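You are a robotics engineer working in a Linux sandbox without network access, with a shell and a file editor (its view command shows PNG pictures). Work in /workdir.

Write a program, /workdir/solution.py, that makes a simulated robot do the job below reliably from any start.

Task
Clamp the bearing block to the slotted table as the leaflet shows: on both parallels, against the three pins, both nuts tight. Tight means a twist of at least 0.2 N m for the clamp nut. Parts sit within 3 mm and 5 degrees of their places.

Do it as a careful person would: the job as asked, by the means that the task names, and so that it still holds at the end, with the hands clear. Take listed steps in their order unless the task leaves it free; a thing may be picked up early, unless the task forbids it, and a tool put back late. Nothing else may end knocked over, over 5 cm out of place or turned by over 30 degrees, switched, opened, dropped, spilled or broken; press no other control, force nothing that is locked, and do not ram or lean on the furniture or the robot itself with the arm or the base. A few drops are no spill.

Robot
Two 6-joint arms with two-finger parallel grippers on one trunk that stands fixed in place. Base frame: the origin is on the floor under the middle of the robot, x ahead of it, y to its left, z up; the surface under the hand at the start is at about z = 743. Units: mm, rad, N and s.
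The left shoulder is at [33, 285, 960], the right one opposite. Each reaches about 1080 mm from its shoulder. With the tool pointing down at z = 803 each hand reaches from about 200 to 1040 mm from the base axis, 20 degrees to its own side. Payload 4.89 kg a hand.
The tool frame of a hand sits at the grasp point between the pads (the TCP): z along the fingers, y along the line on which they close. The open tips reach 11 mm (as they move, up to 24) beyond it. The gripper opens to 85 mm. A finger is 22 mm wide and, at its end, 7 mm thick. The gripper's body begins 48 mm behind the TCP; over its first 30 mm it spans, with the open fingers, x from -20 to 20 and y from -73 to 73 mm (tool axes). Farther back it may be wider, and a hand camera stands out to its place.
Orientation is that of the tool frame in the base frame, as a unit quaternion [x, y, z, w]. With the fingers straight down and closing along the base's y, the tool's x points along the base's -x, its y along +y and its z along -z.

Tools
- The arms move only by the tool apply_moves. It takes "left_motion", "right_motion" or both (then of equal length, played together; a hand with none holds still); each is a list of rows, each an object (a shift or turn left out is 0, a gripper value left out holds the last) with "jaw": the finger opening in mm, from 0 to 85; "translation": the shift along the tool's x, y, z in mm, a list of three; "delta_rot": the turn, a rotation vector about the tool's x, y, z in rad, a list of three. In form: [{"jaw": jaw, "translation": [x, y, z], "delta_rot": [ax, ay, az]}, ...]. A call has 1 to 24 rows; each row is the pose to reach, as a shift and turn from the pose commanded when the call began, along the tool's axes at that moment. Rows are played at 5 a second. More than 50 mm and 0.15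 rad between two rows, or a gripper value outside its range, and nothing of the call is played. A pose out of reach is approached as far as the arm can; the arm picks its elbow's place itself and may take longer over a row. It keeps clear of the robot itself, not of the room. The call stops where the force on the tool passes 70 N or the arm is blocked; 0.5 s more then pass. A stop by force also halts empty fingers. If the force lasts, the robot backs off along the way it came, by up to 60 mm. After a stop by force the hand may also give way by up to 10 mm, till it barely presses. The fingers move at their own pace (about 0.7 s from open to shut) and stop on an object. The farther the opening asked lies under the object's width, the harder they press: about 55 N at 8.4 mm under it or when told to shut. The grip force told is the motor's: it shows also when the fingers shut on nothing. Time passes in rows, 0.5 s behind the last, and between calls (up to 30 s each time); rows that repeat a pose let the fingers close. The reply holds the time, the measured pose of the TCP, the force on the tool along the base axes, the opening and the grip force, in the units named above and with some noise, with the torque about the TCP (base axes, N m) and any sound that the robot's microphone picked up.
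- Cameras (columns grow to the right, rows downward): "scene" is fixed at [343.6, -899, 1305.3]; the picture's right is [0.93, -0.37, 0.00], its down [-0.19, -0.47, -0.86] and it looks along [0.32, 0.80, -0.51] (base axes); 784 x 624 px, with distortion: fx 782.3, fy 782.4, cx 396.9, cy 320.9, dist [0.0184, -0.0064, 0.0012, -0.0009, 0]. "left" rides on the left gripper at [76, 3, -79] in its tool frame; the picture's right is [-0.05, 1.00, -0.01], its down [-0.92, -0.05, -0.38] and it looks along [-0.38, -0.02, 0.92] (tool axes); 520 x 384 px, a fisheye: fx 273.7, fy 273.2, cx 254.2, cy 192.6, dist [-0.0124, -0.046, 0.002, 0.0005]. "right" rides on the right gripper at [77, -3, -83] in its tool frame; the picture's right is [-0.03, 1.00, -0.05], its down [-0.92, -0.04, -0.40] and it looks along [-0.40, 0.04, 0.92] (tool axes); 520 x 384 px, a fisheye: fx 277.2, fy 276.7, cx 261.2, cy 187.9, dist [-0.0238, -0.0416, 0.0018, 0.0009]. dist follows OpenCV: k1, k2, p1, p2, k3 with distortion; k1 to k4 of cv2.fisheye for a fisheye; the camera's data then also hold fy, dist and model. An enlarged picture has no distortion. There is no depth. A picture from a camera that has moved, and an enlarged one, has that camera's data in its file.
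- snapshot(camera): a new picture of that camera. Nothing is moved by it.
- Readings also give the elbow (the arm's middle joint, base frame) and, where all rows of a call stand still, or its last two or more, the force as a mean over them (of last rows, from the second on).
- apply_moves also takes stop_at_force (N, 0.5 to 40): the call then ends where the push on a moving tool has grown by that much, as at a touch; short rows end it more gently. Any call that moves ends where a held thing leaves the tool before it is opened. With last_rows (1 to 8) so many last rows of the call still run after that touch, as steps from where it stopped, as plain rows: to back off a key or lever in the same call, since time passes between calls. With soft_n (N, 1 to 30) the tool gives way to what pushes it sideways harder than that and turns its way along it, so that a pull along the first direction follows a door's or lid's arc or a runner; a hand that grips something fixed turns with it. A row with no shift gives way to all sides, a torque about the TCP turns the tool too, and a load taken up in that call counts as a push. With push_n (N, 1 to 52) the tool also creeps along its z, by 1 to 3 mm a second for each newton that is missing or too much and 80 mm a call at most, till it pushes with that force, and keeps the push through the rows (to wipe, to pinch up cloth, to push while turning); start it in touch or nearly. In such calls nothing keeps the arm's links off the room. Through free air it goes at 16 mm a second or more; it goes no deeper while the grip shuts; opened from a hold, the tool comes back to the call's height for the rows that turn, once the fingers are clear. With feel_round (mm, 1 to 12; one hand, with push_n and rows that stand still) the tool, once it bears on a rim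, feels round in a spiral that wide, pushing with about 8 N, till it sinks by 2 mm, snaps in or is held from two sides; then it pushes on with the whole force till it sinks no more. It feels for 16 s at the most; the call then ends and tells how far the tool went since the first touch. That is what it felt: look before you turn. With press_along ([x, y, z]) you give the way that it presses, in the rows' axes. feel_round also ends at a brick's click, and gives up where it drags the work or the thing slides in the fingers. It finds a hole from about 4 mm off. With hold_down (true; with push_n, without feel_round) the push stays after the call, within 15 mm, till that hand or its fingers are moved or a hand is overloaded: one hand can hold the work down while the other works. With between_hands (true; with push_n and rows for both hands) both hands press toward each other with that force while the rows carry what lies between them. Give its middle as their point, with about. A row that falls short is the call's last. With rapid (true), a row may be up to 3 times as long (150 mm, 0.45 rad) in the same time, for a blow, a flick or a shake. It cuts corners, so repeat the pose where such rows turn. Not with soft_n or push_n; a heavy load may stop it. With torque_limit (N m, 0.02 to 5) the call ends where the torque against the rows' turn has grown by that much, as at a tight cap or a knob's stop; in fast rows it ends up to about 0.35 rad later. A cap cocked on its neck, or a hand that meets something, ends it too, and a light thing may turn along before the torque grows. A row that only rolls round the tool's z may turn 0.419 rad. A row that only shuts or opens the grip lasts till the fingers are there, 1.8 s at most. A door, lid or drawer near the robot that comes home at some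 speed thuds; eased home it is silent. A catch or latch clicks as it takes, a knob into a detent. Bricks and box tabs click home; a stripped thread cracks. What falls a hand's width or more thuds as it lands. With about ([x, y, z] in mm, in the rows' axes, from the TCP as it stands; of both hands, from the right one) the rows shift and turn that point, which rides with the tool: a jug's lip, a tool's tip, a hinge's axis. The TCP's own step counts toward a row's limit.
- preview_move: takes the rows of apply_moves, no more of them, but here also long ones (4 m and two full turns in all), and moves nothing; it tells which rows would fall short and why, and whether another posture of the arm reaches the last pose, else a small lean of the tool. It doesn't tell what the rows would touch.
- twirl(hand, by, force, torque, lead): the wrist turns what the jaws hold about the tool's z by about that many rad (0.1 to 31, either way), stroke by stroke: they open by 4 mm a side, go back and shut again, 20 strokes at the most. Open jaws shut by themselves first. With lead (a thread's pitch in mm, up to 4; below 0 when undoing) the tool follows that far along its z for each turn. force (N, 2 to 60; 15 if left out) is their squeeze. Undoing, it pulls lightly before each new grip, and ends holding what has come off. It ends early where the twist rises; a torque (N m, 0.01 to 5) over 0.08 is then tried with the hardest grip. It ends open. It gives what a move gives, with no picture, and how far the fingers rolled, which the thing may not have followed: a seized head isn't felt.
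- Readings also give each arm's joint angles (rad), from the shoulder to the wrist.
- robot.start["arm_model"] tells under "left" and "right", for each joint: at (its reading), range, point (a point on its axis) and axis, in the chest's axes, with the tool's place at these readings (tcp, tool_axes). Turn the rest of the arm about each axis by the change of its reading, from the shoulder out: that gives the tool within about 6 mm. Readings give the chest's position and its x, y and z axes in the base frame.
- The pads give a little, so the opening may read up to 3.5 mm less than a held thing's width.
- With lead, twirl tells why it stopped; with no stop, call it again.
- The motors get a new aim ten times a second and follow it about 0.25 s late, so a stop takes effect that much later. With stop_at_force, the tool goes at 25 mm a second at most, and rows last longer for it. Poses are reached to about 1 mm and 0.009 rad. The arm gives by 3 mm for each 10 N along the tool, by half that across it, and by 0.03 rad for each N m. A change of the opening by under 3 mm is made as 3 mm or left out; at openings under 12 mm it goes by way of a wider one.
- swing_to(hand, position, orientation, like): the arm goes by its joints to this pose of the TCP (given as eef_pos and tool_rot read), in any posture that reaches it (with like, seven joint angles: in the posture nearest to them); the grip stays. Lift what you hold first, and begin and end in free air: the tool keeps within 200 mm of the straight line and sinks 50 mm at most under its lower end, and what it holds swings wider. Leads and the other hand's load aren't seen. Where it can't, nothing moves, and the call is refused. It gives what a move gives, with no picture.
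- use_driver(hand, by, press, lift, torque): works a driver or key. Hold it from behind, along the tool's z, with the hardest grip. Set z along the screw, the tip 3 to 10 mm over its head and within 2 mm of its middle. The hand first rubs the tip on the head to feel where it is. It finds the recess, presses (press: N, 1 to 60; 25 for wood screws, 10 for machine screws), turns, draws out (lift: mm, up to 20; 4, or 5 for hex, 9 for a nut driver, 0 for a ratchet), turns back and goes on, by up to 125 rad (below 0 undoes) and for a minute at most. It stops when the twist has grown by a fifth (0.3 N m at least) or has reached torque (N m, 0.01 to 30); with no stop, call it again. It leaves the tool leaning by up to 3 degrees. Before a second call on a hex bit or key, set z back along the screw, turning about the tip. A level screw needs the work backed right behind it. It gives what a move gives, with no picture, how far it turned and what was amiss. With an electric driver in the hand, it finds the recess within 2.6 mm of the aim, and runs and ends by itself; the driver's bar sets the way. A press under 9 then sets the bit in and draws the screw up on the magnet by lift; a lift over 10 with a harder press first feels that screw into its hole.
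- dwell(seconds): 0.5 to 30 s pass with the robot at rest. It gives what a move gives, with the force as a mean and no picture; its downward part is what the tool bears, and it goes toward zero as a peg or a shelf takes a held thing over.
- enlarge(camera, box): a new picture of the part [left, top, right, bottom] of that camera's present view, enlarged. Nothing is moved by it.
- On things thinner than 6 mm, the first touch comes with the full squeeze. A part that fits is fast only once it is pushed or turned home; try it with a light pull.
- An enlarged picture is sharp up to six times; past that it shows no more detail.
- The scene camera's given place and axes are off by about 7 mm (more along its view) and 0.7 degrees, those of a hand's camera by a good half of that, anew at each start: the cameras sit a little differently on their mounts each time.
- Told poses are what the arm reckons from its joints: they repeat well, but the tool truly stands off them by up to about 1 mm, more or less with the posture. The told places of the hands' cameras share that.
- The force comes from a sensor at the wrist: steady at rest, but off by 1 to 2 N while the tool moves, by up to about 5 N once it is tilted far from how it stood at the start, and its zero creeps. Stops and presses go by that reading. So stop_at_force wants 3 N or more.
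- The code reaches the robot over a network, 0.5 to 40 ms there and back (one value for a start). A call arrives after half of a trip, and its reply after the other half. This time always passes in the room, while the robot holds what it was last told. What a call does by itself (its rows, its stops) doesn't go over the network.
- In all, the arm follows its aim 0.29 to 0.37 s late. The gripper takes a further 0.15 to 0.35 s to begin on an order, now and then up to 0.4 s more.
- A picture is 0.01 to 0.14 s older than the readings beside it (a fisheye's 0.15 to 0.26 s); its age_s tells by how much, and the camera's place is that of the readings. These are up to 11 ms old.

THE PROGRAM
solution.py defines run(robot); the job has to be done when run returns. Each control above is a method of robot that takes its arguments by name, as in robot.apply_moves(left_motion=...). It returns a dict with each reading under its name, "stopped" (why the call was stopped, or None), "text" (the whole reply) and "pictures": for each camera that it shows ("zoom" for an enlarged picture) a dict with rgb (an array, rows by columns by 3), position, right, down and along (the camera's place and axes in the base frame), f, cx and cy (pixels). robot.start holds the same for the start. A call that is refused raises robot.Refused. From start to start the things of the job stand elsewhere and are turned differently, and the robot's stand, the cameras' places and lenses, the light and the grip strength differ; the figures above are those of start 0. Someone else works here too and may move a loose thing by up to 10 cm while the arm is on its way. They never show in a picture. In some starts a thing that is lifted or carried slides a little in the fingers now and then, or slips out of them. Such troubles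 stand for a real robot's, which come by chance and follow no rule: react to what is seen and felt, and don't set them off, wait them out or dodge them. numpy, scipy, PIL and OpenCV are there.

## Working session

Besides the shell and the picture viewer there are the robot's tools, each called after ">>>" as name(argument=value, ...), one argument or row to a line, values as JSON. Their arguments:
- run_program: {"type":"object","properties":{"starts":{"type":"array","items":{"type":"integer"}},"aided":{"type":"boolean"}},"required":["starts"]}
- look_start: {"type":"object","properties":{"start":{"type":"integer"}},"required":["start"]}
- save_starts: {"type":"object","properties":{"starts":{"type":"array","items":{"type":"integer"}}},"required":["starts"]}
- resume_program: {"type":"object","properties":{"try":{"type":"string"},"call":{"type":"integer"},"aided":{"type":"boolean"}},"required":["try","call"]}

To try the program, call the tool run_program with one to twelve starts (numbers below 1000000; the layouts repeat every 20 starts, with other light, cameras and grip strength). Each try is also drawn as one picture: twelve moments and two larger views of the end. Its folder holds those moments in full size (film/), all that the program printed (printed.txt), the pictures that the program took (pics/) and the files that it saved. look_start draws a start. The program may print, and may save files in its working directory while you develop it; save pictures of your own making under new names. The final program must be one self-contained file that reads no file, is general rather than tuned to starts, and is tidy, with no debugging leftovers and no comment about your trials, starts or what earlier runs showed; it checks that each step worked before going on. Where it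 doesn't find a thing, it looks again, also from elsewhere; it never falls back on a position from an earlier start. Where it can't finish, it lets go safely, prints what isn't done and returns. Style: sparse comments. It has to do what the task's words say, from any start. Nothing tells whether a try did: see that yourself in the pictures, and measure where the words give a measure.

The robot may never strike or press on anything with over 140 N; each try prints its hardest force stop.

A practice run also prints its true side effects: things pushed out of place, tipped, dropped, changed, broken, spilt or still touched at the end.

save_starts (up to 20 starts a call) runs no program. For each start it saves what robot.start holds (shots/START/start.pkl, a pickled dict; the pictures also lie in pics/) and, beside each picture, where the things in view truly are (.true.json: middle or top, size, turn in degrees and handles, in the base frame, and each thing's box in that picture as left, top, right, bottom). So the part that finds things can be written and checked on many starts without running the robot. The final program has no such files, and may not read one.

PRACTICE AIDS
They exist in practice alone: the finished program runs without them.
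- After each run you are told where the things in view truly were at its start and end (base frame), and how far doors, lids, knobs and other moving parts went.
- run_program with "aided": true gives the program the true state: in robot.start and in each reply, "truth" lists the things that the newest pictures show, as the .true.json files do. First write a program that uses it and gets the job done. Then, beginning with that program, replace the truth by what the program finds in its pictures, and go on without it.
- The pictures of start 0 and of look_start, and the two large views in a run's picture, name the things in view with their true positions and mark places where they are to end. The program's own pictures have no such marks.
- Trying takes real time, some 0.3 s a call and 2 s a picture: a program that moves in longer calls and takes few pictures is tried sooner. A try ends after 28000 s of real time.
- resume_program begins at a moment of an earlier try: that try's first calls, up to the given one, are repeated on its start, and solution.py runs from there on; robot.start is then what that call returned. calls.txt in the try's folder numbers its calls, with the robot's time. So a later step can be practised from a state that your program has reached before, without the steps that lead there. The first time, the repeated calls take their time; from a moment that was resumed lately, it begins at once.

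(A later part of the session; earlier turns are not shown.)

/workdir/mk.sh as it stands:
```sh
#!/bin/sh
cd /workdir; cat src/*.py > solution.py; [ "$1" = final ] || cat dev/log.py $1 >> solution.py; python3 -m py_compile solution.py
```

```bash
cd /workdir && cat src/e_find.py src/f_detect.py src/f_hull.py
```

```text
# ---------------------------------------------------------------- finding the table and the leaflet

def ground(x0, x1, y0, y1, z, step):
    grid = np.mgrid[x0:x1:step, y0:y1:step].transpose(1, 2, 0)
    return np.dstack([grid, np.full(grid.shape[:2], float(z))])


def rough_table(views, bench):
    """The best place for a grey plate with green all round it: its merit, pose and scale."""
    grid = ground(300, 1100, -600, 600, bench + LEDGE, 4)
    grey, seen = np.zeros((2,) + grid.shape[:2])
    for view in views:
        pixels = view.project(grid)
        covered, green = view.covers(pixels, 12), sample(greenness(view.tones), pixels)
        least, usual = np.percentile(green[covered], [8, 70])
        grey += covered * (2 * ramp(green, usual, least) - 1)
        seen += covered
    grey = np.float32(grey / np.maximum(seen, 1))
    places = []
    for yaw, scale in itertools.product(np.radians(np.arange(-135, -44, 2.5)), (0.93, 0.97, 1.01, 1.05)):
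        local = abs(apply(flat(0, 0, 0, -yaw), ground(-200, 201, -200, 201, 0, 4)))
        beyond = np.maximum(local[..., 0] - 154 * scale, local[..., 1] - 75 * scale) - 2
        inside, outside = (-40 < beyond) & (beyond < 0), (0 < beyond) & (beyond < 30)
        kernel = np.float32(inside / inside.sum() - outside / outside.sum()) / 2
        merit = cv2.filter2D(grey, -1, kernel, borderType=cv2.BORDER_CONSTANT)
        best = np.unravel_index(merit.argmax(), merit.shape)
        places.append((merit[best], flat(*grid[best][:2], bench, yaw), scale))
    return max(places, key=lambda place: place[0])


def calibrate(views, arms, table, scale, spans, touches=()):
    """Fits the table's pose and scale together with each camera's seat and each arm's bias.

    touches: (arm, told height of its fingertips on the table's top).
    """
    plain, detailed = table_shape(1, False), table_shape(1)
    x = np.concatenate([np.zeros(5)] + [np.r_[arm.fix[:3, 3], rotvec(arm.fix), arm.bias] for arm in arms])

    def adopt(y):
        for arm, own in zip(arms, y[5:].reshape(-1, 9)):
            arm.fix, arm.bias = pose(own[:3], own[3:6]), own[6:]
        return table @ flat(*y[:4]) @ np.diag([scale + y[4]] * 3 + [1])

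    def misses(y):
        T = adopt(y)
        felt = [(height + arm.bias[2] - apply(T, TOP * Z)[2]) / 0.01 for arm, height in touches]
        return np.concatenate([m.misses(T) for m in matches] + [felt])

    for span in spans:
        coarse = span > 3.5
        matches = [Match(view, plain if coarse else detailed, adopt(x), span, against_bench=coarse) for view in views]
        sigma = [20, 20, 10, 0.1, 0.05] + ([3, 3, 6] + [0.005] * 3 + [0 if coarse else 0.1] * 3) * len(arms)
        x = refine(x, sigma, misses, lambda values: weigh(matches, values))
    adopt(x)
    return table @ flat(*x[:4]), scale + x[4], min(support([m for m in matches if m.view.arm is arm]) for arm in arms)


def find_leaflet(views, table):
    """The leaning sheet behind the table: light just inside its border, darker just outside."""
    up, along = np.linspace(10, 150, 8), np.linspace(-200, 200, 16)
    inside, outside = (np.array([[side * (210 + out), v, 0] for v in up for side in SIGNS]
                                + [[u, -out, 0] for u in along]) for out in (-10, 10))
    spots = apply(table, ground(-200, 300, 120, 360, 0, 10)).reshape(-1, 1, 3)
    places = []
    for yaw in heading(table[:3, 0]) + np.radians(np.arange(-24, 25, 3)):
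        T = flat(0, 0, 0, yaw) @ SHEET_LEAN
        merit = 0
        for view in views:
            a, b = (view.project(spots + apply(T, ring)) for ring in (inside, outside))
            step = np.log(sample(view.soft, a) / sample(view.soft, b))[..., 0]
            merit += (np.clip(step, -0.6, 0.6) * (view.covers(a) & view.covers(b))).sum(1)
        places.append((merit.max(), shifted(T, spots[merit.argmax(), 0])))
    T = max(places, key=lambda place: place[0])[1]
    return fitted(views, Thing("leaflet", SHEET, T), (20, 20, 0, 0.03, 0, 0.1), (12, 8, 5, 3, 2),
                  frame=T @ inv(SHEET_LEAN))


# ---------------------------------------------------------------- finding the parts

CELL = 2


def oddness(view, bench_points):
    """For each pixel, from 0 to 1, how little it looks like the green bench around it."""
    tones = view.tones
    colour = np.dstack([tones.mean(2), greenness(tones), tones[..., 2] - tones[..., 0]])
    pixels = view.project(bench_points)
    pixels = pixels[view.covers(pixels)]
    bench = np.zeros(view.room.shape, np.uint8)
    bench[tuple(np.int32(pixels).T[::-1])] = 1
    bench = (cv2.dilate(bench, np.ones((15, 15))) > 0) & (view.room > 4) if len(pixels) > 20 else view.room > 4
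    around = np.median(colour[bench], axis=0)
    for limits, blur in (((0.6, 0.08, 0.15), 20), ((0.2, 0.05, 0.1), 12)):
        like = np.float32((abs(colour - around) < limits).all(2) & bench)[..., None]
        sums = cv2.blur(cv2.blur(np.dstack([like * colour, like]), (2 * blur,) * 2), (2 * blur,) * 2)
        around = (sums[..., :3] + 0.02 * around) / (sums[..., 3:] + 0.02)
    light, green, blue = np.moveaxis(colour - around, 2, 0)
    return ramp(np.sqrt((light / 0.3) ** 2 + (np.minimum(green, 0) / 0.1) ** 2 + (blue / 0.22) ** 2), 0.45, 1.1)


def solidity(views, grid):
    """For a grid of points, how surely all views show something there, and how many views show the place."""
    total, least, count = np.zeros((3,) + grid.shape[:2], np.float32)
    least += 1
    for view in views:
        near = norm((grid - view.eye)[..., :2]) < 1.25 * (view.eye - grid)[..., 2]
        for box in ndimage.find_objects(near.astype(int)):
            pixels = view.project(grid[box])
            covered, odd = view.covers(pixels, 6) & near[box], sample(view.odd, pixels)
            total[box] += covered * odd
            count[box] += covered
            least[box] = np.minimum(least[box], np.where(covered, odd, 1))
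    return np.float32((count >= 2) * (0.7 * ramp(total / np.maximum(count, 1), 0.4, 1) + 0.3 * least)), count


def shadow(shape, T, corner, size):
    """The cells that a shape covers from above, in a grid of that size that begins at that corner."""
    mask = np.zeros(size, np.uint8)
    for corners in shape.corners:
        cells = (apply(T, corners)[:, :2] - corner) / CELL
        cv2.fillConvexPoly(mask, cv2.convexHull(np.int32(16 * cells[:, ::-1])), 1, shift=4)
    return mask > 0


def grown(mask, by):
    return cv2.distanceTransform(np.uint8(~mask), cv2.DIST_L2, 3) * CELL <= by


def best_overlap(patch, shape, rest, yaws):
    """Where a shape's shadow covers the patch best: the merit, the cell and the yaw."""
    half = int(shape.radius / CELL) + 5
    places = []
    for yaw in yaws:
        inside = shadow(shape, flat(0, 0, 0, yaw) @ rest, -half * CELL, (2 * half + 1,) * 2)
        outside = grown(inside, 7) & ~inside
        merit = cv2.filter2D(patch, -1, np.float32(inside / inside.sum() - outside / outside.sum()),
                             borderType=cv2.BORDER_CONSTANT)
        places.append((merit.max(), np.unravel_index(merit.argmax(), merit.shape), yaw))
    return max(places)


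def nearest_views(views, point, count=6):
    seeing = [view for view in views if view.covers(view.project(point[None]), 12)[0]]
    return sorted(seeing, key=lambda view: norm(view.eye - point))[:count]


class Bench:
    """What stands where. Grids are laid out in the table's frame."""

    def __init__(self, table, scale, leaflet):
        self.scale = scale
        self.shapes = {kind: Shape(*drawing, scale) for kind, drawing in DRAWINGS.items()}
        self.table = Thing("table", table_shape(scale), table)
        foot = flat(*leaflet[:2, 3], table[2, 3], heading(leaflet[:3, 0]))
        self.leaflet = Thing("leaflet", STAND, foot @ FROM_HAND)
        self.walls = Thing("walls", WALLS, table)
        self.things, self.riddles, self.clutter = [], [], np.zeros((0, 3))
        self.cells = ground(-590, 600, -270, 410, 0, CELL)
        self.bare = np.zeros(self.cells.shape[:2], bool)

    @property
    def height(self):
        return self.table.T[2, 3]

    def others(self, *left_out):
        return [thing for thing in [self.table, self.leaflet, self.walls] + self.things if thing not in left_out]

    def around(self, thing, within=70):
        return [other for other in self.others(thing) if other.distance(thing.middle) < thing.shape.radius + within]

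    def footprint(self, thing):
        return shadow(thing.shape, inv(self.table.T) @ thing.T, self.cells[0, 0, :2], self.bare.shape)

    def covered(self, things, margin):
        return grown(np.any([self.footprint(thing) for thing in things], axis=0), margin)

    def over_table(self, point, margin=0.0):
        return (abs(apply(inv(self.table.T), point))[:2] < np.multiply((154, 75), self.scale) + margin).all()

    def missing(self):
        return [kind for kind, spots in STEPS.items() for _ in spots[sum(t.kind == kind for t in self.things):]]

    def above(self, thing):
        """The parts that a part would meet on its way straight up."""
        raised = [thing.at(shifted(thing.T, z * Z)) for z in (2, 8, 16, 26, 38, 50)]
        return [other for other in self.around(thing, 50)
                if other.kind in STEPS and any(other.overlaps(ghost) for ghost in raised)]

    def burden(self, thing):
        return [other for other in self.above(thing) if other.middle[2] > thing.middle[2]
                and not (other.place and other.kind in ("pin", "bolt"))]

    def settled(self, views, thing):
        """The part laid onto a level surface, if it nearly lies so; a round one gets its y axis level."""
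        T, shape = thing.T, thing.shape
        if thing.kind in ROUND:
            T = T @ flat(0, 0, 0, heading(-T[2]))
        for S, face in itertools.product(flips(thing), [-Z] + OTHER_FACES[thing.kind]):
            tilt = swing((T @ S)[:3, :3] @ unit(np.array(face, float)), -Z)
            level = thing.at(turned(T @ S, tilt, thing.middle))
            gaps = self.height + self.scale * np.array([0, LEDGE, TOP, 42, 62]) - level.points[:, 2].min()
            if norm(tilt) < 0.1 and abs(gaps).min() < 1.5:
                level.T = shifted(level.T, min(gaps, key=abs) * Z)
                level = fitted(views, level, (2, 2, 0, 0, 0, 0.05), (2, 1.5), self.around(level))
                if level.score > thing.score - 0.06:
                    return level
        return Thing(thing.kind, shape, T, thing.score)

    def mark_odd(self, views):
        open_bench = ~self.covered([self.table, self.leaflet], 30) & (abs(self.cells[..., 1] - 50) < 280)
        for view in views:
            view.odd = oddness(view, apply(self.table.T, self.cells[::4, ::4][open_bench[::4, ::4]]))

    def detect(self, views, middle=None, radius=np.inf):
        """Finds anew what lies on the bench within a circle."""
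        middle = self.table.middle if middle is None else middle
        self.things = [t for t in self.things if self.over_table(t.middle) or norm((t.middle - middle)[:2]) > radius]
        self.clutter = self.clutter[norm((self.clutter - middle)[:, :2]) > radius]
        grid = apply(self.table.T, self.cells)
        self.mark_odd(views)
        (low, count), (high, _) = (solidity(views, grid + z * Z) for z in (4, 11))
        solid, away = np.maximum(low, high), norm((grid - middle)[..., :2])
        self.bare = np.where((count >= 2) & (away < radius), solid < 0.3, self.bare)
        solid *= ~self.covered(self.others(), 4)
        todo = (solid > 0.3) & (away < radius + 70)
        self.riddles = []
        while todo.any():
            labels = ndimage.label(todo, np.ones((3, 3)))[0]
            blob = labels == np.bincount(labels[todo]).argmax()
            if blob.sum() < 10:
                break
            small = np.ptp(np.argwhere(blob), axis=0).max() * CELL < 260
            thing = self.identify(views, solid, blob) if small else None
            if thing:
                self.things += [thing] + self.pins_in(views, thing)
                solid *= ~self.covered([thing], 4)
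                todo &= ~self.covered([thing], 6)
                self.bare |= self.covered([thing], 10)
            else:
                todo &= ~blob
                if small and ndimage.binary_erosion(blob & (away < radius), np.ones((3, 3))).any():
                    columns = grid[blob & (away < radius)][::2, None] + np.arange(6, 125, 8)[:, None] * Z
                    firm = np.minimum.accumulate(solidity(views, columns)[0], axis=1) > 0.6
                    self.clutter = np.vstack([self.clutter, columns[firm]])
                    self.riddles.append(grid[blob].mean(0))

    def identify(self, views, solid, blob):
        """The part that explains a blob best, or None."""
        box = ndimage.find_objects(grown(blob, 14).astype(int))[0]
        filled = ndimage.binary_fill_holes(blob[box])
        patch = np.maximum(solid[box] * grown(blob, 4)[box], (filled & ~blob[box]) * solid[blob].mean())
        patch = np.float32(ramp(patch, 0, np.percentile(solid[blob], 70)))
        guesses = []
        for kind, shape in self.shapes.items():
            for face in [-Z] + OTHER_FACES.get(kind, []):
                rest, upright = resting(shape, face), face[2] == -1
                area = shadow(shape, rest, -90, (90, 90)).sum()
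                if 0.2 < area / filled.sum() < 2.2:
                    yaws = np.radians(np.arange(0, 180 if upright else 360, 9))
                    yaws = yaws[:1] if kind in ROUND and abs(face[2]) == 1 else yaws
                    merit, cell, yaw = best_overlap(patch, shape, rest, yaws)
                    spot = self.table.T @ flat(*self.cells[box][cell], yaw)
                    guesses.append((merit, kind, spot, rest, upright, len(yaws) > 1))
        found = []
        for merit, kind, spot, rest, upright, directed in sorted(guesses, key=lambda g: -g[0] - 0.3 * g[4]):
            shape, near = self.shapes[kind], nearest_views(views, spot[:3, 3])
            size = np.ptp(apply(rest, shape.points), axis=0)
            over = apply(spot, [[(0, 0, size[2] + 0.75 * size[:2].min() + 10)]])
            sure = {thing.kind for _, thing in found if thing.score > 0.7}
            if merit < 0.42 or sure and kind not in sure or kind in ROUND and solidity(views, over)[0].max() > 0.9:
                continue
            turns = [0] if not directed or kind in ("pin", "parallel", "block", "dowel block") else [0, 180]
            if kind == "packer" or kind == "bolt" and upright:
                turns = [0, 90, 180, 270] if kind == "packer" else [0, 60, 120]
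            for turn in np.radians(turns):
                thing = Thing(kind, shape, spot @ flat(0, 0, 0, turn) @ rest)
                sigma, others = (5, 5, 0, 0, 0, 0.2 * directed), self.around(thing)
                thing = fitted(near, thing, sigma, (9, 5), others, against_bench=True)
                thing = fitted(near, thing, sigma, (3, 2, 1.5), others)
                if blob[self.footprint(thing)].sum() > 0.3 * self.footprint(thing).sum():
                    found.append((thing.score + 0.3 * merit + 0.08 * upright, thing))
        found.sort(key=lambda f: -f[0])
        return found[0][1] if found and found[0][1].score > 0.55 and found[0][1].kind != "small nut" else None

    def pins_in(self, views, holder):
        pins = []
        for rim in holder.shape.rims if holder.kind == "dowel block" else []:
            pin = Thing("pin", self.shapes["pin"], holder.T @ flat(*rim.mean(0)[:2], 8 * self.scale))
            pin = fitted(nearest_views(views, pin.middle), pin, (1.5, 1.5, 1, 0, 0, 0), (3, 2, 1.5), [holder])
            if pin.score > 0.55:
                pins.append(pin)
        return pins


# ---------------------------------------------------------------- finding a part that has fallen anyhow

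VOXEL = 3


def change(view, before, points):
    """For each pixel, from 0 to 1, how much it differs from an earlier picture taken from about the same place."""
    now, then = view.project(points), before.project(points)
    warp = np.linalg.lstsq(np.c_[now, np.ones(len(now))], then, rcond=None)[0].T
    old = cv2.warpAffine(before.tones, warp, view.room.shape[::-1], flags=cv2.INTER_LINEAR | cv2.WARP_INVERSE_MAP,
                         borderMode=cv2.BORDER_REPLICATE)
    new = view.tones - np.median(sample(view.tones - old, now), axis=0)
    return ramp(contrast(new - np.clip(new, cv2.erode(old, None), cv2.dilate(old, None))), 0.02, 0.1)


class Hull:
    """The space in which the views show something that no known thing accounts for.

    earlier: views from the same places, if there are any; shown: the things that were there then.
    """

    def __init__(self, bench, views, middle, reach, earlier=(), shown=()):
        self.bench, self.views = bench, views
        self.corner = shifted(bench.table.T, (middle - bench.table.middle) * [1, 1, 0]) @ flat(*-reach, VOXEL / 2)
        size = (np.r_[2 * reach, 111] / VOXEL).astype(int)
        grid = apply(self.corner, VOXEL * np.indices(size).reshape(3, size[0], -1).transpose(1, 2, 0))
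        bench.mark_odd(views)
        for view, before in zip(views, earlier):
            view.odd = np.minimum(view.odd, change(view, before, bench.table.points))
        odd, seen = np.zeros((2, len(views)) + grid.shape[:2], np.float32)
        for i, view in enumerate(views):
            pixels = view.project(grid)
            odd[i], seen[i] = sample(view.odd, pixels), view.covers(pixels)
        some = (odd * seen).sum(0) > 1.2
        points, odd, seen = grid[some], odd[:, some], seen[:, some] > 0
        for view, clear in zip(views, seen):
            rays = points - view.eye
            behind = view.eye + rays * (bench.height - view.eye[2]) / rays[:, 2:]
            for thing in bench.others():
                ends, grow = (points, 0) if thing in shown else (behind, 1.5)
                clear[clear] = ~thing.hides(view.eye, ends[clear], grow)
        count = seen.sum(0)
        self.solid = np.zeros(size, np.float32)
        self.solid[some.reshape(size)] = ramp((odd * seen).sum(0) / (count + 0.4), 0.45, 0.85) * (count > 1)

    def value(self, points):
        index = np.moveaxis(apply(inv(self.corner), points), -1, 0) / VOXEL
        return ndimage.map_coordinates(self.solid, index, order=1)

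    def guesses(self, shape, count=2000):
        """Poses that put a shape's skin into the hull and its surroundings outside it, the best first."""
        random = np.random.default_rng(0)
        seeds = VOXEL * np.argwhere(ndimage.uniform_filter(self.solid, 3) > 0.45)
        if not len(seeds):
            return []
        cloud = random.uniform(shape.low - 7, shape.high + 7, (5000, 3))
        depth = shape.distance(cloud)
        probes = np.vstack([cloud[abs(depth + 2) < 2][:100], cloud[abs(depth - 5) < 2][:100]]) - shape.middle

        def merit(turns, middles):
            values = self.value(probes @ turns.transpose(0, 2, 1) + middles[:, None])
            return values[:, :100].mean(1) - 0.5 * values[:, 100:].mean(1)

        turns = Rotation.from_quat(random.normal(size=(count, 4))).as_matrix()
        middles = apply(self.corner, random.choice(seeds, count))
        merits = merit(turns, middles)
        for spread in np.geomspace(8, 1, 45):
            steps = random.normal(0, spread, (2, len(merits), 3))
            tried = Rotation.from_rotvec(steps[0] / 25).as_matrix() @ turns, middles + steps[1]
            new = merit(*tried)
            better = new > merits
            turns[better], middles[better], merits[better] = tried[0][better], tried[1][better], new[better]
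            keep = np.argsort(-merits)[:int(0.95 * len(merits))]
            turns, middles, merits = turns[keep], middles[keep], merits[keep]
        return [pose(middle, rotvec(turn)) @ pose(-shape.middle) for turn, middle in zip(turns, middles)]

    def sharpened(self, thing):
        sigma, others = (5, 5, 5, 0.2, 0.2, 0.2), self.bench.around(thing, 40)
        thing = fitted(self.views, thing, sigma, (7, 4), others, against_bench=True)
        return fitted(self.views, thing, sigma, (3, 2, 1.5), others)

    def merit(self, thing):
        sunk = any(thing.overlaps(other, 2.5) for other in self.bench.around(thing, 0) if other.kind != "bolt")
        return thing.score + 0.3 * self.value(thing.points).mean() - 0.2 * sunk

    def find(self, kind):
        shape, tried = self.bench.shapes[kind], []
        for T in self.guesses(shape):
            guess = Thing(kind, shape, T)
            if len(tried) < 14 and all(other.distance(guess.points[::3]).max() > 3 for other in tried):
                tried.append(guess)
        found = sorted(map(self.sharpened, tried), key=self.merit)[-2:]
        found += [self.sharpened(thing.at(turned(thing.T, turn * thing.T[:3, axis], thing.middle)))
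                  for thing in found for axis, turn in ((0, np.pi / 2), (0, np.pi), (1, np.pi), (2, np.pi / 2))]
        best = max(found, key=self.merit, default=None)
        return self.bench.settled(self.views, best) if best and self.merit(best) > 0.62 else None
```

```bash
cd /workdir && cat dev/log.py dev/drop.py dev/rep.py dev/off.py dev/ev.py; sh mk.sh
```

```text
# ======== dev overlay
import pickle, time, sys, traceback
np.set_printoptions(suppress=True, linewidth=200, precision=1, floatmode='fixed')
LIMIT = 2400; LATE = []; LOG = []; EVENTS = []; NCALL = [0]; VIEWS = []; FITS = []; JOB = [None]; T0 = [0]
def log(*a):
    s = ' '.join(str(x) for x in a); LOG.append(s)
    with open('log.txt', 'a') as f: f.write(s + '\n')
def tf(p):
    j = JOB[0]
    return apply(inv(j.bench.table.T), p) if j and j.bench else np.array(p)
class Spy:
    def __init__(self, robot): self.r = robot; self.start = robot.start; self.Refused = robot.Refused
    def __getattr__(self, name):
        def call(**k):
            out = getattr(self.r, name)(**k); NCALL[0] += 1
            if time.time() - T0[0] > LIMIT and not LATE: LATE.append(1); raise Hopeless('practice time is up')
            if name in ('snapshot', 'enlarge'): return out
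            hand = k.get('hand') or ('left' if 'left_motion' in k else 'right' if 'right_motion' in k else JOB[0].arm.name)
            opts = {a: b for a, b in k.items() if not a.endswith('motion') and a != 'hand'}
            st = out['stopped'] or ''
            st0 = st
            if 'changed by as much' in st: st = 'TOUCH'
            if 'torque grew' in st: st = 'TWIST'
            if 'left the tool' in st: st = st[:17] + ' SLIPPED'
            f = sys._getframe(1); names = []
            while f and len(names) < 2:
                if f.f_code.co_name not in ('play', 'move', 'go', 'feel', 'travel', 'w'): names.append(f.f_code.co_name)
                f = f.f_back
            log('#%d' % NCALL[0], '<'.join(names), hand[0], name if name != 'apply_moves' else '', opts.pop('stop_at_force', ''), opts or '', tf(out[hand + '_eef_pos']), 'F', np.array(out[hand + '_force']), 'M%.2f' % out[hand + '_torque'][2], 'o', out[hand + '_opening'], st)
            extra = [l for l in out['text'].split('\n') if l and not l.startswith(('left_', 'right_', 'time', 'chest', 'left joints allow', 'right joints allow')) and 'changed by as much' not in l and l not in st0 and not l.startswith('played')]
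            if extra: log('     TEXT', ' | '.join(extra)[:600])
            return out
        return call
_look = Arm.look
def look(self):
    v = _look(self); v.n = len(VIEWS); VIEWS.append(dict(png=cv2.imencode('.png', v.rgb, [cv2.IMWRITE_PNG_COMPRESSION, 1])[1], told=v.told, focal=v.focal, centre=v.centre, model=v.model, dist=v.dist, opening=v.opening, arm=v.arm.name, call=NCALL[0])); return v
Arm.look = look
_fit = fit
def fit(views, things, sigma, spans, others=(), frame=None, **k):
    D, score = _fit(views, things, sigma, spans, others, frame, **k)
    f = sys._getframe(1)
    if f.f_code.co_name == 'fitted': f = f.f_back
    while f.f_code.co_name.startswith('<'): f = f.f_back
    name = f.f_code.co_name
    g = f.f_back
    while g.f_code.co_name.startswith('<'): g = g.f_back
    quiet = g.f_code.co_name == 'verify' or name == 'in_hand' and sigma[2] > 0
    if name not in ('identify', 'pins_in', 'sharpened', 'settled') and views and not quiet:
        fr = frame if frame is not None and name != 'sight' else shifted(pose(turn=rotvec(JOB[0].bench.table.T)), frame[:3, 3] if frame is not None else things[0].middle)
        E = inv(fr) @ D @ fr
        log('   fit%d' % len(FITS), name, things[0].kind, 'd', E[:3, 3], 'r', np.degrees(rotvec(E)), 'score %.2f' % score, 'at', tf(apply(D, things[0].middle)) if name == 'locate' else '')
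        v = views[-1]; pts = []
        for t in things:
            m = Match(v, t.shape, D @ t.T, 1, [o for o in others if o is not t])
            pts.append(np.c_[v.project(apply(D @ t.T, m.points)), m.strength * (abs(m.offsets) < 1.2)])
        FITS.append((v.n, name + ' ' + things[0].kind + ' %.2f' % score, np.vstack(pts), [(t.kind, t.T) for t in things], D))
    return D, score
def tell(t): return '%s %s up%.2f %.2f' % (t.kind, tf(t.middle).round().astype(int), t.T[2, 2], t.score)
def event(name, views, extra):
    j = JOB[0]; EVENTS.append((name, [v.n for v in views], [(t.kind, t.T, j.places.index(t.place) if t.place else None) for t in j.bench.things], extra))
_hull = Hull.__init__
def hull(self, bench, views, middle, reach, earlier=(), shown=()):
    event('hull', views, (middle, reach, [v.n for v in earlier], [i for i, t in enumerate(bench.others()) if t in shown]))
    self.t0 = time.process_time(); _hull(self, bench, views, middle, reach, earlier, shown)
Hull.__init__ = hull
_find = Hull.find
def find(self, kind):
    t = _find(self, kind); log('HULL e%d' % (len(EVENTS) - 1), kind, '%.0fs' % (time.process_time() - self.t0), tell(t) if t else None); return t
Hull.find = find
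_verify = Job.verify
def verify(self, views, thing):
    if not EVENTS or EVENTS[-1][0] != 'verify' or EVENTS[-1][1][0] != views[0].n: event('verify', views, None); log('INSPECT e%d' % (len(EVENTS) - 1))
    p = thing.place; thing.score = 0; _verify(self, views, thing)
    log('   VERIFY', thing.kind, (tf(thing.middle) - tf(p.model.middle))[:2] if p else tf(thing.middle), '%.1f' % np.degrees(wrap(heading(thing.T[:3, 0]) - heading(self.bench.table.T[:3, 0]), np.pi) * (thing.kind not in ROUND)), 'v%d%%' % (100 * np.mean([Match(view, thing.shape, thing.T, 1, self.bench.around(thing)).share for view in views])), 's%.2f' % thing.score,
        'GONE' if thing not in self.bench.things else 'OFF' if p and not thing.place else '')
Job.verify = verify
_hop = Planner.hop
def hop_(self, thing, ends, *a):
    t0 = time.process_time(); h = _hop(self, thing, ends, *a); t0 = time.process_time() - t0
    if t0 > 5: log('SLOWHOP', thing.kind, len(ends), '%.0fs' % t0, bool(h))
    return h
Planner.hop = hop_
_mw = Job.make_way
def make_way(self, things, places):
    event('way', [], (self.bench.clutter, np.packbits(self.bench.bare))); log('MAKEWAY e%d' % (len(EVENTS) - 1)); return _mw(self, things, places)
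Job.make_way = make_way
_detect = Bench.detect
def detect(self, *a, **k):
    JOB[0].bench = self; before = list(self.things); event('detect', a[0], a[1:]); t0 = time.process_time(); _detect(self, *a, **k)
    if not before: log('TABLE', 'scale %.3f' % self.scale, self.table.T[:3, 3], 'yaw %.1f' % np.degrees(heading(self.table.T[:3, 0])))
    log('DETECT e%d' % (len(EVENTS) - 1), '%.0fs' % (time.process_time() - t0), '; '.join(tell(t) for t in self.things if t not in before), 'missing', self.missing())
Bench.detect = detect
_take = Job.take
def take(self, hop):
    log('TAKE', hop.thing.kind, hop.arm.name, 'cost %.0f' % hop.cost, tf(hop.thing.middle), '->', tf(hop.end[:3, 3]), 'lean %.0f/%.0f' % (lean(hop.thing.T @ hop.pick), lean(hop.end @ hop.grip)), 'open %.0f/%.0f' % (hop.opening, hop.release), 't=%.0f' % (time.time() - T0[0]))
    return _take(self, hop)
Job.take = take
_ch = Job.check_hold
def check_hold(self, view):
    old = self.held; slid = _ch(self, view)
    if slid: log('   HOLD', self.held.kind, (self.held.middle - old.middle), np.degrees(rotvec(self.held.T @ inv(old.T))), 's%.2f' % self.held.score)
    return slid
Job.check_hold = check_hold
_rec = Job.recover
def recover(self, trouble):
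    if trouble: log('TROUBLE', trouble)
    return _rec(self, trouble)
Job.recover = recover
_mount = Job.mount
def mount(self, hop, p):
    _mount(self, hop, p)
    log('PLACED', p.kind, (tf(p.thing.middle) - tf(p.model.middle))[:2], '' if p.kind in ROUND else '%.1f' % np.degrees(wrap(heading(p.thing.T[:3, 0]) - heading(p.T[:3, 0]), np.pi)), 's%.2f' % p.thing.score)
Job.mount = mount
_init = Job.__init__
def init(self, robot):
    _init(self, robot); JOB[0] = self
Job.__init__ = init
_run = run
def run(robot):
    T0[0] = time.time(); NCALL[0] = 0; JOB[0] = None
    for l in (LATE, LOG, VIEWS, FITS, EVENTS): l.clear()
    try:
        _run(Spy(robot))
    except BaseException:
        log(traceback.format_exc()); print(traceback.format_exc()[-700:])
    j = JOB[0]
    pickle.dump(dict(views=VIEWS, fits=FITS, events=EVENTS,
                     arms={a.name: (a.fix, a.bias, a.mount) for a in j.arms}, start={k: v for k, v in robot.start.items()},
                     bench=j.bench and (j.bench.table.T, j.bench.scale, j.bench.leaflet.T, [(t.kind, t.T) for t in j.bench.things])), open('dev.pkl', 'wb'))
    print('calls', NCALL[0], 'pics', len(VIEWS), 'real %.0f' % (time.time() - T0[0]))


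# ======== dev: practice drops
DROPS = {}
_hover = Job.hover
def hover(self, T, rise, aside=0.0):
    kind = self.held.kind
    if 'rng' not in DROPS or DROPS['job'] is not self:
        DROPS.clear(); DROPS['job'] = self; DROPS['rng'] = rng = np.random.default_rng()
        for k in rng.choice(list(STEPS), NDROP, replace=False): DROPS[k] = rng.integers(len(STEPS[k]))
    rng = DROPS['rng']
    if self.bench.over_table(T[:3, 3], 10) and kind in DROPS and sum(bool(t.place) and t.kind == kind for t in self.bench.things) >= DROPS[kind]:
        del DROPS[kind]
        route = self.planner.route(self.arm, self.holding(T, rise) @ pose(aside * Y), self.held)
        poses = [P for a, b in zip(route, route[1:]) for P in self.arm.between(a, b, 20)]
        on = [i for i, P in enumerate(poses) if self.bench.over_table(P[:3, 3], 25)]
        n = max(3, rng.choice(on))
        self.arm.go(route[0], step=30); self.arm.play(poses[:n - 2]); self.arm.play(poses[n - 2:n + 1] + poses[n:n + 1] * 3, self.width + 16)
        log('INJECT', kind, tf(self.arm.tool[:3, 3]))
        raise Dropped('slipped (practice)')
    return _hover(self, T, rise, aside)
Job.hover = hover
NDROP = 4
import sys,glob,re
for run in sorted(glob.glob('/workdir/runs/%s*'%sys.argv[1]),key=lambda r:int(r.split('start')[1])):
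    L=[re.sub(r' +',' ',l.strip()).replace('[ ','[') for l in open(run+'/log.txt')]
    out=[]; last=''; tw=[]; fin=[]; nd=0
    for i,l in enumerate(L):
        if l.startswith('TAKE'):
            last=l.split()[1]
            if any(m.startswith('MAKEWAY') for m in L[i-3:i]): out.append('%d:aside %s'%(i,l[5:].split(' open')[0]))
        if 'SLIPPED' in l: out.append('SLIP %s %s %s'%(last,l.split()[0],re.search(r'\[.*?\]',l)[0]))
        elif l.startswith('TROUBLE') and 'slipped' not in l: out.append('%d:%s'%(i,l[8:110]))
        elif l.startswith('#') and 'stopped' in l: out.append(l[:170])
        elif l.startswith('TEXT'): out.append('%d:%s %s'%(i,last,l[5:100]))
        elif l.startswith(('HOLD','HULL','SLOWHOP','INJECT')) or 'Error' in l or l.endswith(('GONE','OFF')): out.append('%d:%s'%(i,l[:150]))
        elif l.startswith('DETECT'):
            if nd or not l.endswith('[]'): out.append(l if len(l)<130 else l[:14]+'..'+l[-60:])
            nd+=1
        elif l.startswith('PLACED nut'): tw+=[re.search(r'M(\S+)',m)[1] for m in L[:i] if 'tighten' in m and m.startswith('#')][-1:]
        if l.startswith('INSPECT'): fin=[]
        if l.startswith('VERIFY'):
            x=[float(v) for v in re.findall(r'-?\d+\.\d+',l)]; fin.append((l.split()[1][:3],(x[0]**2+x[1]**2)**.5,x[-2],x[-1]))
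    print(run.split('/')[-1],'seen',len(fin),'max',' '.join('%s%.1f/%.1f°'%w[:3] for w in fin if w[1]>1.3 or abs(w[2])>2),'low',' '.join('%s%.2f'%(w[0],w[3]) for w in fin if w[3]<.55),'twist',*tw)
    for o in out[:int(sys.argv[2]) if sys.argv[2:] else 12]: print('  ',o)
import glob,time,sys
from dev.u import *
exec(''.join(open(f).read() for f in sorted(glob.glob('/workdir/src/*.py'))))
np.set_printoptions(suppress=True,linewidth=170,precision=2)
RUNS=sorted(glob.glob('/workdir/runs/00[56]_*'),key=lambda r:int(r.split('start')[1]))
def load(run):
    st,L=pickle.load(open(run+'/log.pkl','rb'))
    class R: start=st
    arms={n:Arm(R,n) for n in ('left','right')}; V=[]; truth={}
    for tag,n,rd,p,tr in L:
        a=arms[n]; a.reading=rd; a.note_mount(p); v=View(p,a); v.tag=tag; V.append(v)
        for t in tr or []: truth[t['name'],tuple(t['centre'])]=t
    for t in st['truth']: truth[t['name'],tuple(t['centre'])]=t
    return list(arms.values()),V,list(truth.values())
def loadcal(run):
    arms,V,truth=load(run); c=pickle.load(open(run+'/cal.pkl','rb'))
    for a,(f,b) in zip(arms,c['arms']): a.fix,a.bias=f,b
    for v in V: v.mask_hand()
    return arms,V,truth,c['T'],c['s'],c['leaf']
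def overlay(v,items,k=2,mask=False):
    im=(255*(v.rgb/255.)**.7).astype(np.uint8)
    if mask: im[(v.room>0)&(v.room<1.2)]=(0,255,255)
    im=cv2.resize(im,None,fx=k,fy=k,interpolation=cv2.INTER_CUBIC)
    for S,T in items:
        i,o=S.visible_edges(apply(inv(T),v.eye))
        for p in (v.project(apply(T,S.points[i]))+.5)*k-.5: cv2.circle(im,tuple((p*16).astype(int)),6,(255,0,0),-1,cv2.LINE_AA,4)
    return im
def loadbench(run):
    st,L=pickle.load(open(run+'/log.pkl','rb'))
    class R: start=st
    arms=[Arm(R,n) for n in ('left','right')]; c=pickle.load(open(run+'/cal.pkl','rb'))
    B=Bench(c['T'],c['s'],c['leaf']); th,B.clutter,B.bare=pickle.load(open(run+'/det.pkl','rb'))
    B.clutter=B.clutter[apply(inv(B.table.T),B.clutter)[:,0]>400]
    for k,T in th:
        if T[2,3]<B.height+4: T[2,3]=B.height-B.shapes[k].low[2]
        B.things.append(Thing(k,B.shapes[k],T))
    return arms,B
def loaddev(g):
    d=loadpkl(g)
    class R: start=d['start']
    job=Job(R); arms={a.name:a for a in job.arms}
    for n,a in arms.items(): a.fix,a.bias,a.mount=d['arms'][n]
    class VV(dict):
        def __missing__(s,n):
            v=d['views'][n]; t=v['told']; a=arms[v['arm']]; a.reading=dict(a.reading); a.reading[a.name+'_opening']=v['opening']
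            w=View(dict(rgb=v['rgb'],right=t[:3,0],down=t[:3,1],along=t[:3,2],position=t[:3,3],f=v['focal'][0],fy=v['focal'][1],cx=v['centre'][0]+.5,cy=v['centre'][1]+.5,model=v['model'],dist=v['dist']),a); w.call=v['call']; return w
    T,s,L,th=d['bench']; B=Bench(T,s,L@inv(FROM_HAND)); B.things=[Thing(k,B.shapes[k],P) for k,P in th]
    job.bench=B; job.planner=Planner(B,job.arms); job.places=[Place(B,k,*p) for k,ps in STEPS.items() for p in ps]
    return job,VV(),B,d
def atevent(job,V,d,e):
    name,vs,th,extra=d['events'][e]; B=job.bench; B.things=[]
    for k,T,p in th:
        t=Thing(k,B.shapes[k],T); t.place=None if p is None else job.places[p]; B.things.append(t)
    return name,[V[n] for n in vs],extra
from dev.off import *
def crops(views,things,c,r,n=250,dots=True,others=()):
    ims=[]
    for v in views:
        p=v.project(c[None])[0]; rr=r*v.focal[0]/norm(c-v.eye); k=n/2/rr; M=np.array([[k,0,n/2-k*p[0]],[0,k,n/2-k*p[1]]])
        im=cv2.warpAffine((255*(v.rgb/255.)**.65).astype(np.uint8),M,(n,n),flags=cv2.INTER_CUBIC)
        for t in things if dots else []:
            m=Match(v,t.shape,t.T,1,[o for o in others if o is not t])
            for q,g in zip(v.project(apply(t.T,m.points)),m.strength*(abs(m.offsets)<1.2)): cv2.circle(im,tuple((16*(M@[*q,1])).astype(int)),12,(0,255,255) if g>.5 else (255,0,0),-1,cv2.LINE_AA,4)
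        ims.append(im)
    return ims
if __name__=='__main__':
    job,V,B,d=loaddev(sys.argv[1]); name,views,extra=atevent(job,V,d,int(sys.argv[2])); ims=[]
    for a in sys.argv[3:]:
        k,i=a.split(':'); t=[t for t in B.things if t.kind==k][int(i)]
        for dots in (False,True): ims+=crops(views,[t],t.middle,t.shape.radius*1.15,dots=dots,others=B.others())
    sheet(ims,'a',len(views))
```

>>> run_program(
  starts=[41,42,43,44,45,46],
)

```text
start 41: the program ran to its end; ended at 934 s after 474 calls; force stops 0; side effects: none; picture: runs/013_start41/film.png
truly, at the start (base frame, mm): bearing block middle [770.0, -470.0, 753.0], turned -98.0 degrees; stop pin middle [911.0, 78.0, 765.0], turned 53.0 degrees; stop pin middle [795.0, 130.0, 765.0], turned 92.0 degrees; stop pin middle [869.0, -48.0, 765.0], turned 159.0 degrees; tee bolt middle [766.0, 43.0, 779.0], turned -112.0 degrees; ground parallel middle [640.0, 49.0, 750.0], turned 98.0 degrees; stepped packer middle [827.0, -237.0, 766.0], turned 141.0 degrees; slotted strap middle [561.0, -182.0, 749.0], turned -132.0 degrees; tee bolt middle [784.0, -375.0, 779.0], turned -116.0 degrees; ground parallel middle [438.0, -536.0, 750.0], turned 102.0 degrees; stepped packer middle [561.0, -428.0, 766.0], turned -43.0 degrees; slotted strap middle [509.0, -325.0, 749.0], turned -95.0 degrees; clamp nut middle [675.0, 172.0, 750.0], turned 161.0 degrees; clamp nut middle [674.0, -503.0, 750.0], turned -130.0 degrees; die spring middle [603.0, -744.0, 769.0], turned -141.0 degrees; stripper nut middle [491.0, -728.0, 749.0], turned 52.0 degrees
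truly, at the end (base frame, mm): bearing block middle [697.0, -199.0, 798.0], turned 79.0 degrees; stop pin middle [723.0, -235.0, 779.0], turned 34.0 degrees; stop pin middle [735.0, -176.0, 779.0], turned 56.0 degrees; stop pin middle [726.0, -149.0, 779.0], turned 161.0 degrees; tee bolt middle [709.0, -131.0, 794.0], turned -102.0 degrees; ground parallel middle [680.0, -196.0, 780.0], turned 79.0 degrees; stepped packer middle [718.0, -88.0, 796.0], turned 79.0 degrees; slotted strap middle [681.0, -275.0, 815.0], turned -101.0 degrees; tee bolt middle [684.0, -266.0, 794.0], turned -101.0 degrees; ground parallel middle [713.0, -203.0, 780.0], turned -101.0 degrees; stepped packer middle [675.0, -309.0, 796.0], turned -101.0 degrees; slotted strap middle [710.0, -124.0, 815.0], turned 79.0 degrees; clamp nut middle [709.0, -131.0, 829.0], turned -94.0 degrees; clamp nut middle [684.0, -266.0, 829.0], turned -58.0 degrees
calls 474 pics 146 real 813

start 42: the program ran to its end; ended at 740 s after 386 calls; force stops 0; side effects: none; picture: runs/013_start42/film.png
truly, at the start (base frame, mm): bearing block middle [928.0, -78.0, 753.0], turned 48.0 degrees; stop pin middle [713.0, 559.0, 773.0], turned -82.0 degrees; stop pin middle [799.0, 444.0, 764.0], turned 77.0 degrees; stop pin middle [886.0, 234.0, 764.0], turned 14.0 degrees; tee bolt middle [656.0, 498.0, 778.0], turned -67.0 degrees; ground parallel middle [531.0, 235.0, 750.0], turned 54.0 degrees; stepped packer middle [692.0, 395.0, 765.0], turned 180.0 degrees; slotted strap middle [602.0, 399.0, 749.0], turned 139.0 degrees; tee bolt middle [873.0, 114.0, 778.0], turned -112.0 degrees; ground parallel middle [565.0, 120.0, 750.0], turned -123.0 degrees; stepped packer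 middle [881.0, 31.0, 765.0], turned -171.0 degrees; slotted strap middle [615.0, 30.0, 749.0], turned -1.0 degrees; clamp nut middle [586.0, 589.0, 750.0], turned 27.0 degrees; clamp nut middle [805.0, -152.0, 750.0], turned 4.0 degrees; dowel block middle [719.0, 512.0, 754.0], turned -82.0 degrees
truly, at the end (base frame, mm): bearing block middle [928.0, -78.0, 753.0], turned 48.0 degrees; stop pin middle [745.0, 242.0, 778.0], turned -98.0 degrees; stop pin middle [727.0, 262.0, 778.0], turned 78.0 degrees; stop pin middle [758.0, 184.0, 778.0], turned 14.0 degrees; tee bolt middle [704.0, 271.0, 792.0], turned -78.0 degrees; ground parallel middle [501.0, 257.0, 750.0], turned 53.0 degrees; stepped packer middle [692.0, 395.0, 765.0], turned 180.0 degrees; slotted strap middle [602.0, 399.0, 749.0], turned 139.0 degrees; tee bolt middle [734.0, 141.0, 792.0], turned 103.0 degrees; ground parallel middle [582.0, 108.0, 750.0], turned -125.0 degrees; stepped packer middle [881.0, 31.0, 765.0], turned -171.0 degrees; slotted strap middle [615.0, 30.0, 749.0], turned -1.0 degrees; clamp nut middle [586.0, 589.0, 750.0], turned 27.0 degrees; clamp nut middle [805.0, -152.0, 750.0], turned 4.0 degrees
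Not finished: the parts do not stay in their places. Not in place: parallel, parallel, block, packer, packer, strap, strap, nut, nut.
calls 386 pics 150 real 583

start 43: the program ran to its end; ended at 1006 s after 508 calls; force stops 0; side effects: none; picture: runs/013_start43/film.png
truly, at the start (base frame, mm): bearing block middle [794.0, -234.0, 741.0], turned 18.0 degrees; stop pin middle [636.0, 373.0, 751.0], turned -134.0 degrees; stop pin middle [648.0, 302.0, 751.0], turned -103.0 degrees; stop pin middle [693.0, 261.0, 751.0], turned 79.0 degrees; tee bolt middle [566.0, 264.0, 764.0], turned -106.0 degrees; ground parallel middle [827.0, 242.0, 738.0], turned -99.0 degrees; stepped packer middle [837.0, 333.0, 752.0], turned 19.0 degrees; slotted strap middle [544.0, 120.0, 737.0], turned 84.0 degrees; tee bolt middle [757.0, -182.0, 764.0], turned -95.0 degrees; ground parallel middle [588.0, 5.0, 738.0], turned 63.0 degrees; stepped packer middle [572.0, -78.0, 752.0], turned -109.0 degrees; slotted strap middle [618.0, -219.0, 737.0], turned 31.0 degrees; clamp nut middle [634.0, 433.0, 738.0], turned 18.0 degrees; clamp nut middle [723.0, -208.0, 738.0], turned 178.0 degrees; dowel block middle [744.0, 313.0, 742.0], turned -48.0 degrees
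truly, at the end (base frame, mm): bearing block middle [689.0, 77.0, 781.0], turned 96.0 degrees; stop pin middle [721.0, 54.0, 764.0], turned -133.0 degrees; stop pin middle [715.0, 107.0, 764.0], turned -126.0 degrees; ground parallel middle [704.0, 79.0, 764.0], turned -84.0 degrees; stepped packer middle [678.0, 176.0, 779.0], turned 96.0 degrees; slotted strap middle [680.0, 145.0, 796.0], turned 96.0 degrees; tee bolt middle [695.0, 16.0, 777.0], turned -87.0 degrees; ground parallel middle [672.0, 76.0, 764.0], turned 96.0 degrees; stepped packer middle [699.0, -23.0, 779.0], turned -84.0 degrees; slotted strap middle [695.0, 9.0, 796.0], turned -84.0 degrees; clamp nut middle [681.0, 137.0, 808.0], turned 117.0 degrees; clamp nut middle [695.0, 16.0, 808.0], turned 14.0 degrees
calls 508 pics 152 real 858

start 44: the program ran to its end; ended at 2042 s after 1033 calls; force stops 0; side effects: none; picture: runs/013_start44/film.png
truly, at the start (base frame, mm): bearing block middle [761.0, -455.0, 753.0], turned -171.0 degrees; stop pin middle [791.0, 91.0, 764.0], turned -115.0 degrees; stop pin middle [736.0, 156.0, 771.0], turned -108.0 degrees; stop pin middle [906.0, 113.0, 764.0], turned 146.0 degrees; tee bolt middle [660.0, 113.0, 776.0], turned -92.0 degrees; ground parallel middle [505.0, -17.0, 750.0], turned 148.0 degrees; stepped packer middle [614.0, 164.0, 765.0], turned 175.0 degrees; slotted strap middle [510.0, 70.0, 749.0], turned -155.0 degrees; tee bolt middle [595.0, -382.0, 776.0], turned -118.0 degrees; ground parallel middle [475.0, -184.0, 750.0], turned -105.0 degrees; stepped packer middle [417.0, -339.0, 765.0], turned 92.0 degrees; slotted strap middle [490.0, -338.0, 749.0], turned 110.0 degrees; clamp nut middle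 [777.0, 253.0, 750.0], turned 122.0 degrees; clamp nut middle [719.0, -352.0, 750.0], turned -95.0 degrees; dowel block middle [736.0, 156.0, 754.0], turned -108.0 degrees
truly, at the end (base frame, mm): bearing block middle [646.0, -90.0, 793.0], turned -94.0 degrees; stop pin middle [677.0, -65.0, 776.0], turned -116.0 degrees; stop pin middle [673.0, -118.0, 776.0], turned 108.0 degrees; tee bolt middle [650.0, -29.0, 789.0], turned -97.0 degrees; ground parallel middle [630.0, -90.0, 777.0], turned -94.0 degrees; stepped packer middle [653.0, 10.0, 791.0], turned 86.0 degrees; slotted strap middle [650.0, -21.0, 808.0], turned 86.0 degrees; tee bolt middle [641.0, -150.0, 789.0], turned -97.0 degrees; ground parallel middle [661.0, -90.0, 777.0], turned -94.0 degrees; stepped packer middle [639.0, -188.0, 791.0], turned -94.0 degrees; slotted strap middle [640.0, -158.0, 808.0], turned -94.0 degrees; clamp nut middle [650.0, -29.0, 821.0], turned 52.0 degrees; clamp nut middle [641.0, -150.0, 821.0], turned -69.0 degrees
calls 1033 pics 337 real 1745

start 45: the program ran to its end; ended at 785 s after 437 calls; force stops 0; side effects: none; picture: runs/013_start45/film.png
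truly, at the start (base frame, mm): bearing block middle [815.0, -241.0, 751.0], turned 93.0 degrees; stop pin middle [909.0, 339.0, 762.0], turned 137.0 degrees; stop pin middle [918.0, 179.0, 762.0], turned 8.0 degrees; stop pin middle [763.0, 220.0, 762.0], turned -103.0 degrees; tee bolt middle [744.0, 270.0, 775.0], turned -56.0 degrees; ground parallel middle [627.0, 22.0, 748.0], turned 100.0 degrees; stepped packer middle [672.0, 277.0, 763.0], turned -59.0 degrees; slotted strap middle [730.0, 471.0, 747.0], turned 169.0 degrees; tee bolt middle [699.0, -216.0, 775.0], turned -49.0 degrees; ground parallel middle [582.0, -93.0, 748.0], turned -18.0 degrees; stepped packer middle [546.0, -182.0, 763.0], turned -160.0 degrees; slotted strap middle [563.0, 42.0, 747.0], turned -71.0 degrees; clamp nut middle [710.0, 379.0, 748.0], turned 170.0 degrees; clamp nut middle [681.0, -269.0, 748.0], turned -175.0 degrees; dowel block middle [835.0, 345.0, 752.0], turned -129.0 degrees
truly, at the end (base frame, mm): bearing block middle [815.0, -241.0, 751.0], turned 93.0 degrees; stop pin middle [780.0, -3.0, 775.0], turned 116.0 degrees; stop pin middle [781.0, 52.0, 775.0], turned -12.0 degrees; stop pin middle [769.0, 75.0, 775.0], turned -122.0 degrees; tee bolt middle [751.0, 87.0, 788.0], turned -92.0 degrees; ground parallel middle [581.0, -94.0, 747.0], turned 89.0 degrees; stepped packer middle [672.0, 277.0, 763.0], turned -59.0 degrees; slotted strap middle [730.0, 471.0, 747.0], turned 169.0 degrees; tee bolt middle [749.0, -38.0, 788.0], turned 89.0 degrees; ground parallel middle [733.0, 16.0, 775.0], turned -70.0 degrees; stepped packer middle [546.0, -182.0, 763.0], turned -160.0 degrees; slotted strap middle [563.0, 42.0, 747.0], turned -71.0 degrees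; clamp nut middle [710.0, 379.0, 748.0], turned 170.0 degrees; clamp nut middle [681.0, -269.0, 748.0], turned -175.0 degrees
Not finished: the parts do not stay in their places. Not in place: parallel, parallel, block, packer, packer, strap, strap, nut, nut.
calls 437 pics 160 real 638

start 46: the program ran to its end; ended at 1675 s after 893 calls; force stops 0; side effects: none; picture: runs/013_start46/film.png
truly, at the start (base frame, mm): bearing block middle [615.0, -306.0, 751.0], turned -25.0 degrees; stop pin middle [812.0, 226.0, 762.0], turned 109.0 degrees; stop pin middle [743.0, 160.0, 762.0], turned -14.0 degrees; stop pin middle [808.0, 109.0, 762.0], turned -143.0 degrees; tee bolt middle [634.0, 254.0, 776.0], turned -116.0 degrees; ground parallel middle [423.0, 110.0, 748.0], turned -111.0 degrees; stepped packer middle [500.0, 145.0, 763.0], turned -122.0 degrees; slotted strap middle [452.0, 420.0, 747.0], turned -97.0 degrees; tee bolt middle [491.0, -237.0, 776.0], turned -104.0 degrees; ground parallel middle [392.0, 9.0, 748.0], turned 53.0 degrees; stepped packer middle [730.0, -152.0, 763.0], turned 93.0 degrees; slotted strap middle [461.0, -23.0, 747.0], turned 83.0 degrees; clamp nut middle [562.0, 290.0, 748.0], turned -129.0 degrees; clamp nut middle [376.0, -353.0, 748.0], turned 24.0 degrees; dowel block middle [710.0, 292.0, 752.0], turned -109.0 degrees; leaflet middle [919.0, -60.0, 874.0], turned -100.0 degrees
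truly, at the end (base frame, mm): bearing block middle [600.0, 25.0, 793.0], turned 81.0 degrees; stop pin middle [627.0, -8.0, 776.0], turned 104.0 degrees; stop pin middle [635.0, 47.0, 776.0], turned -144.0 degrees; ground parallel middle [616.0, 22.0, 776.0], turned -99.0 degrees; stepped packer middle [615.0, 128.0, 791.0], turned 81.0 degrees; slotted strap middle [590.0, -46.0, 809.0], turned -98.0 degrees; tee bolt middle [590.0, -36.0, 790.0], turned -101.0 degrees; ground parallel middle [584.0, 27.0, 776.0], turned 81.0 degrees; stepped packer middle [584.0, -79.0, 791.0], turned -99.0 degrees; slotted strap middle [610.0, 96.0, 809.0], turned 81.0 degrees; clamp nut middle [609.0, 88.0, 822.0], turned -140.0 degrees; clamp nut middle [590.0, -36.0, 822.0], turned -100.0 degrees; die spring middle [489.0, -460.0, 765.0], turned -66.0 degrees; stripper nut middle [395.0, -511.0, 748.0], turned 22.0 degrees; stripper nut middle [403.0, -571.0, 748.0], turned 104.0 degrees; stripper plate middle [486.0, -569.0, 762.0], turned -51.0 degrees
Not finished: no way to grip the pin was found. Not in place: pin, nut.
calls 893 pics 237 real 1807
```

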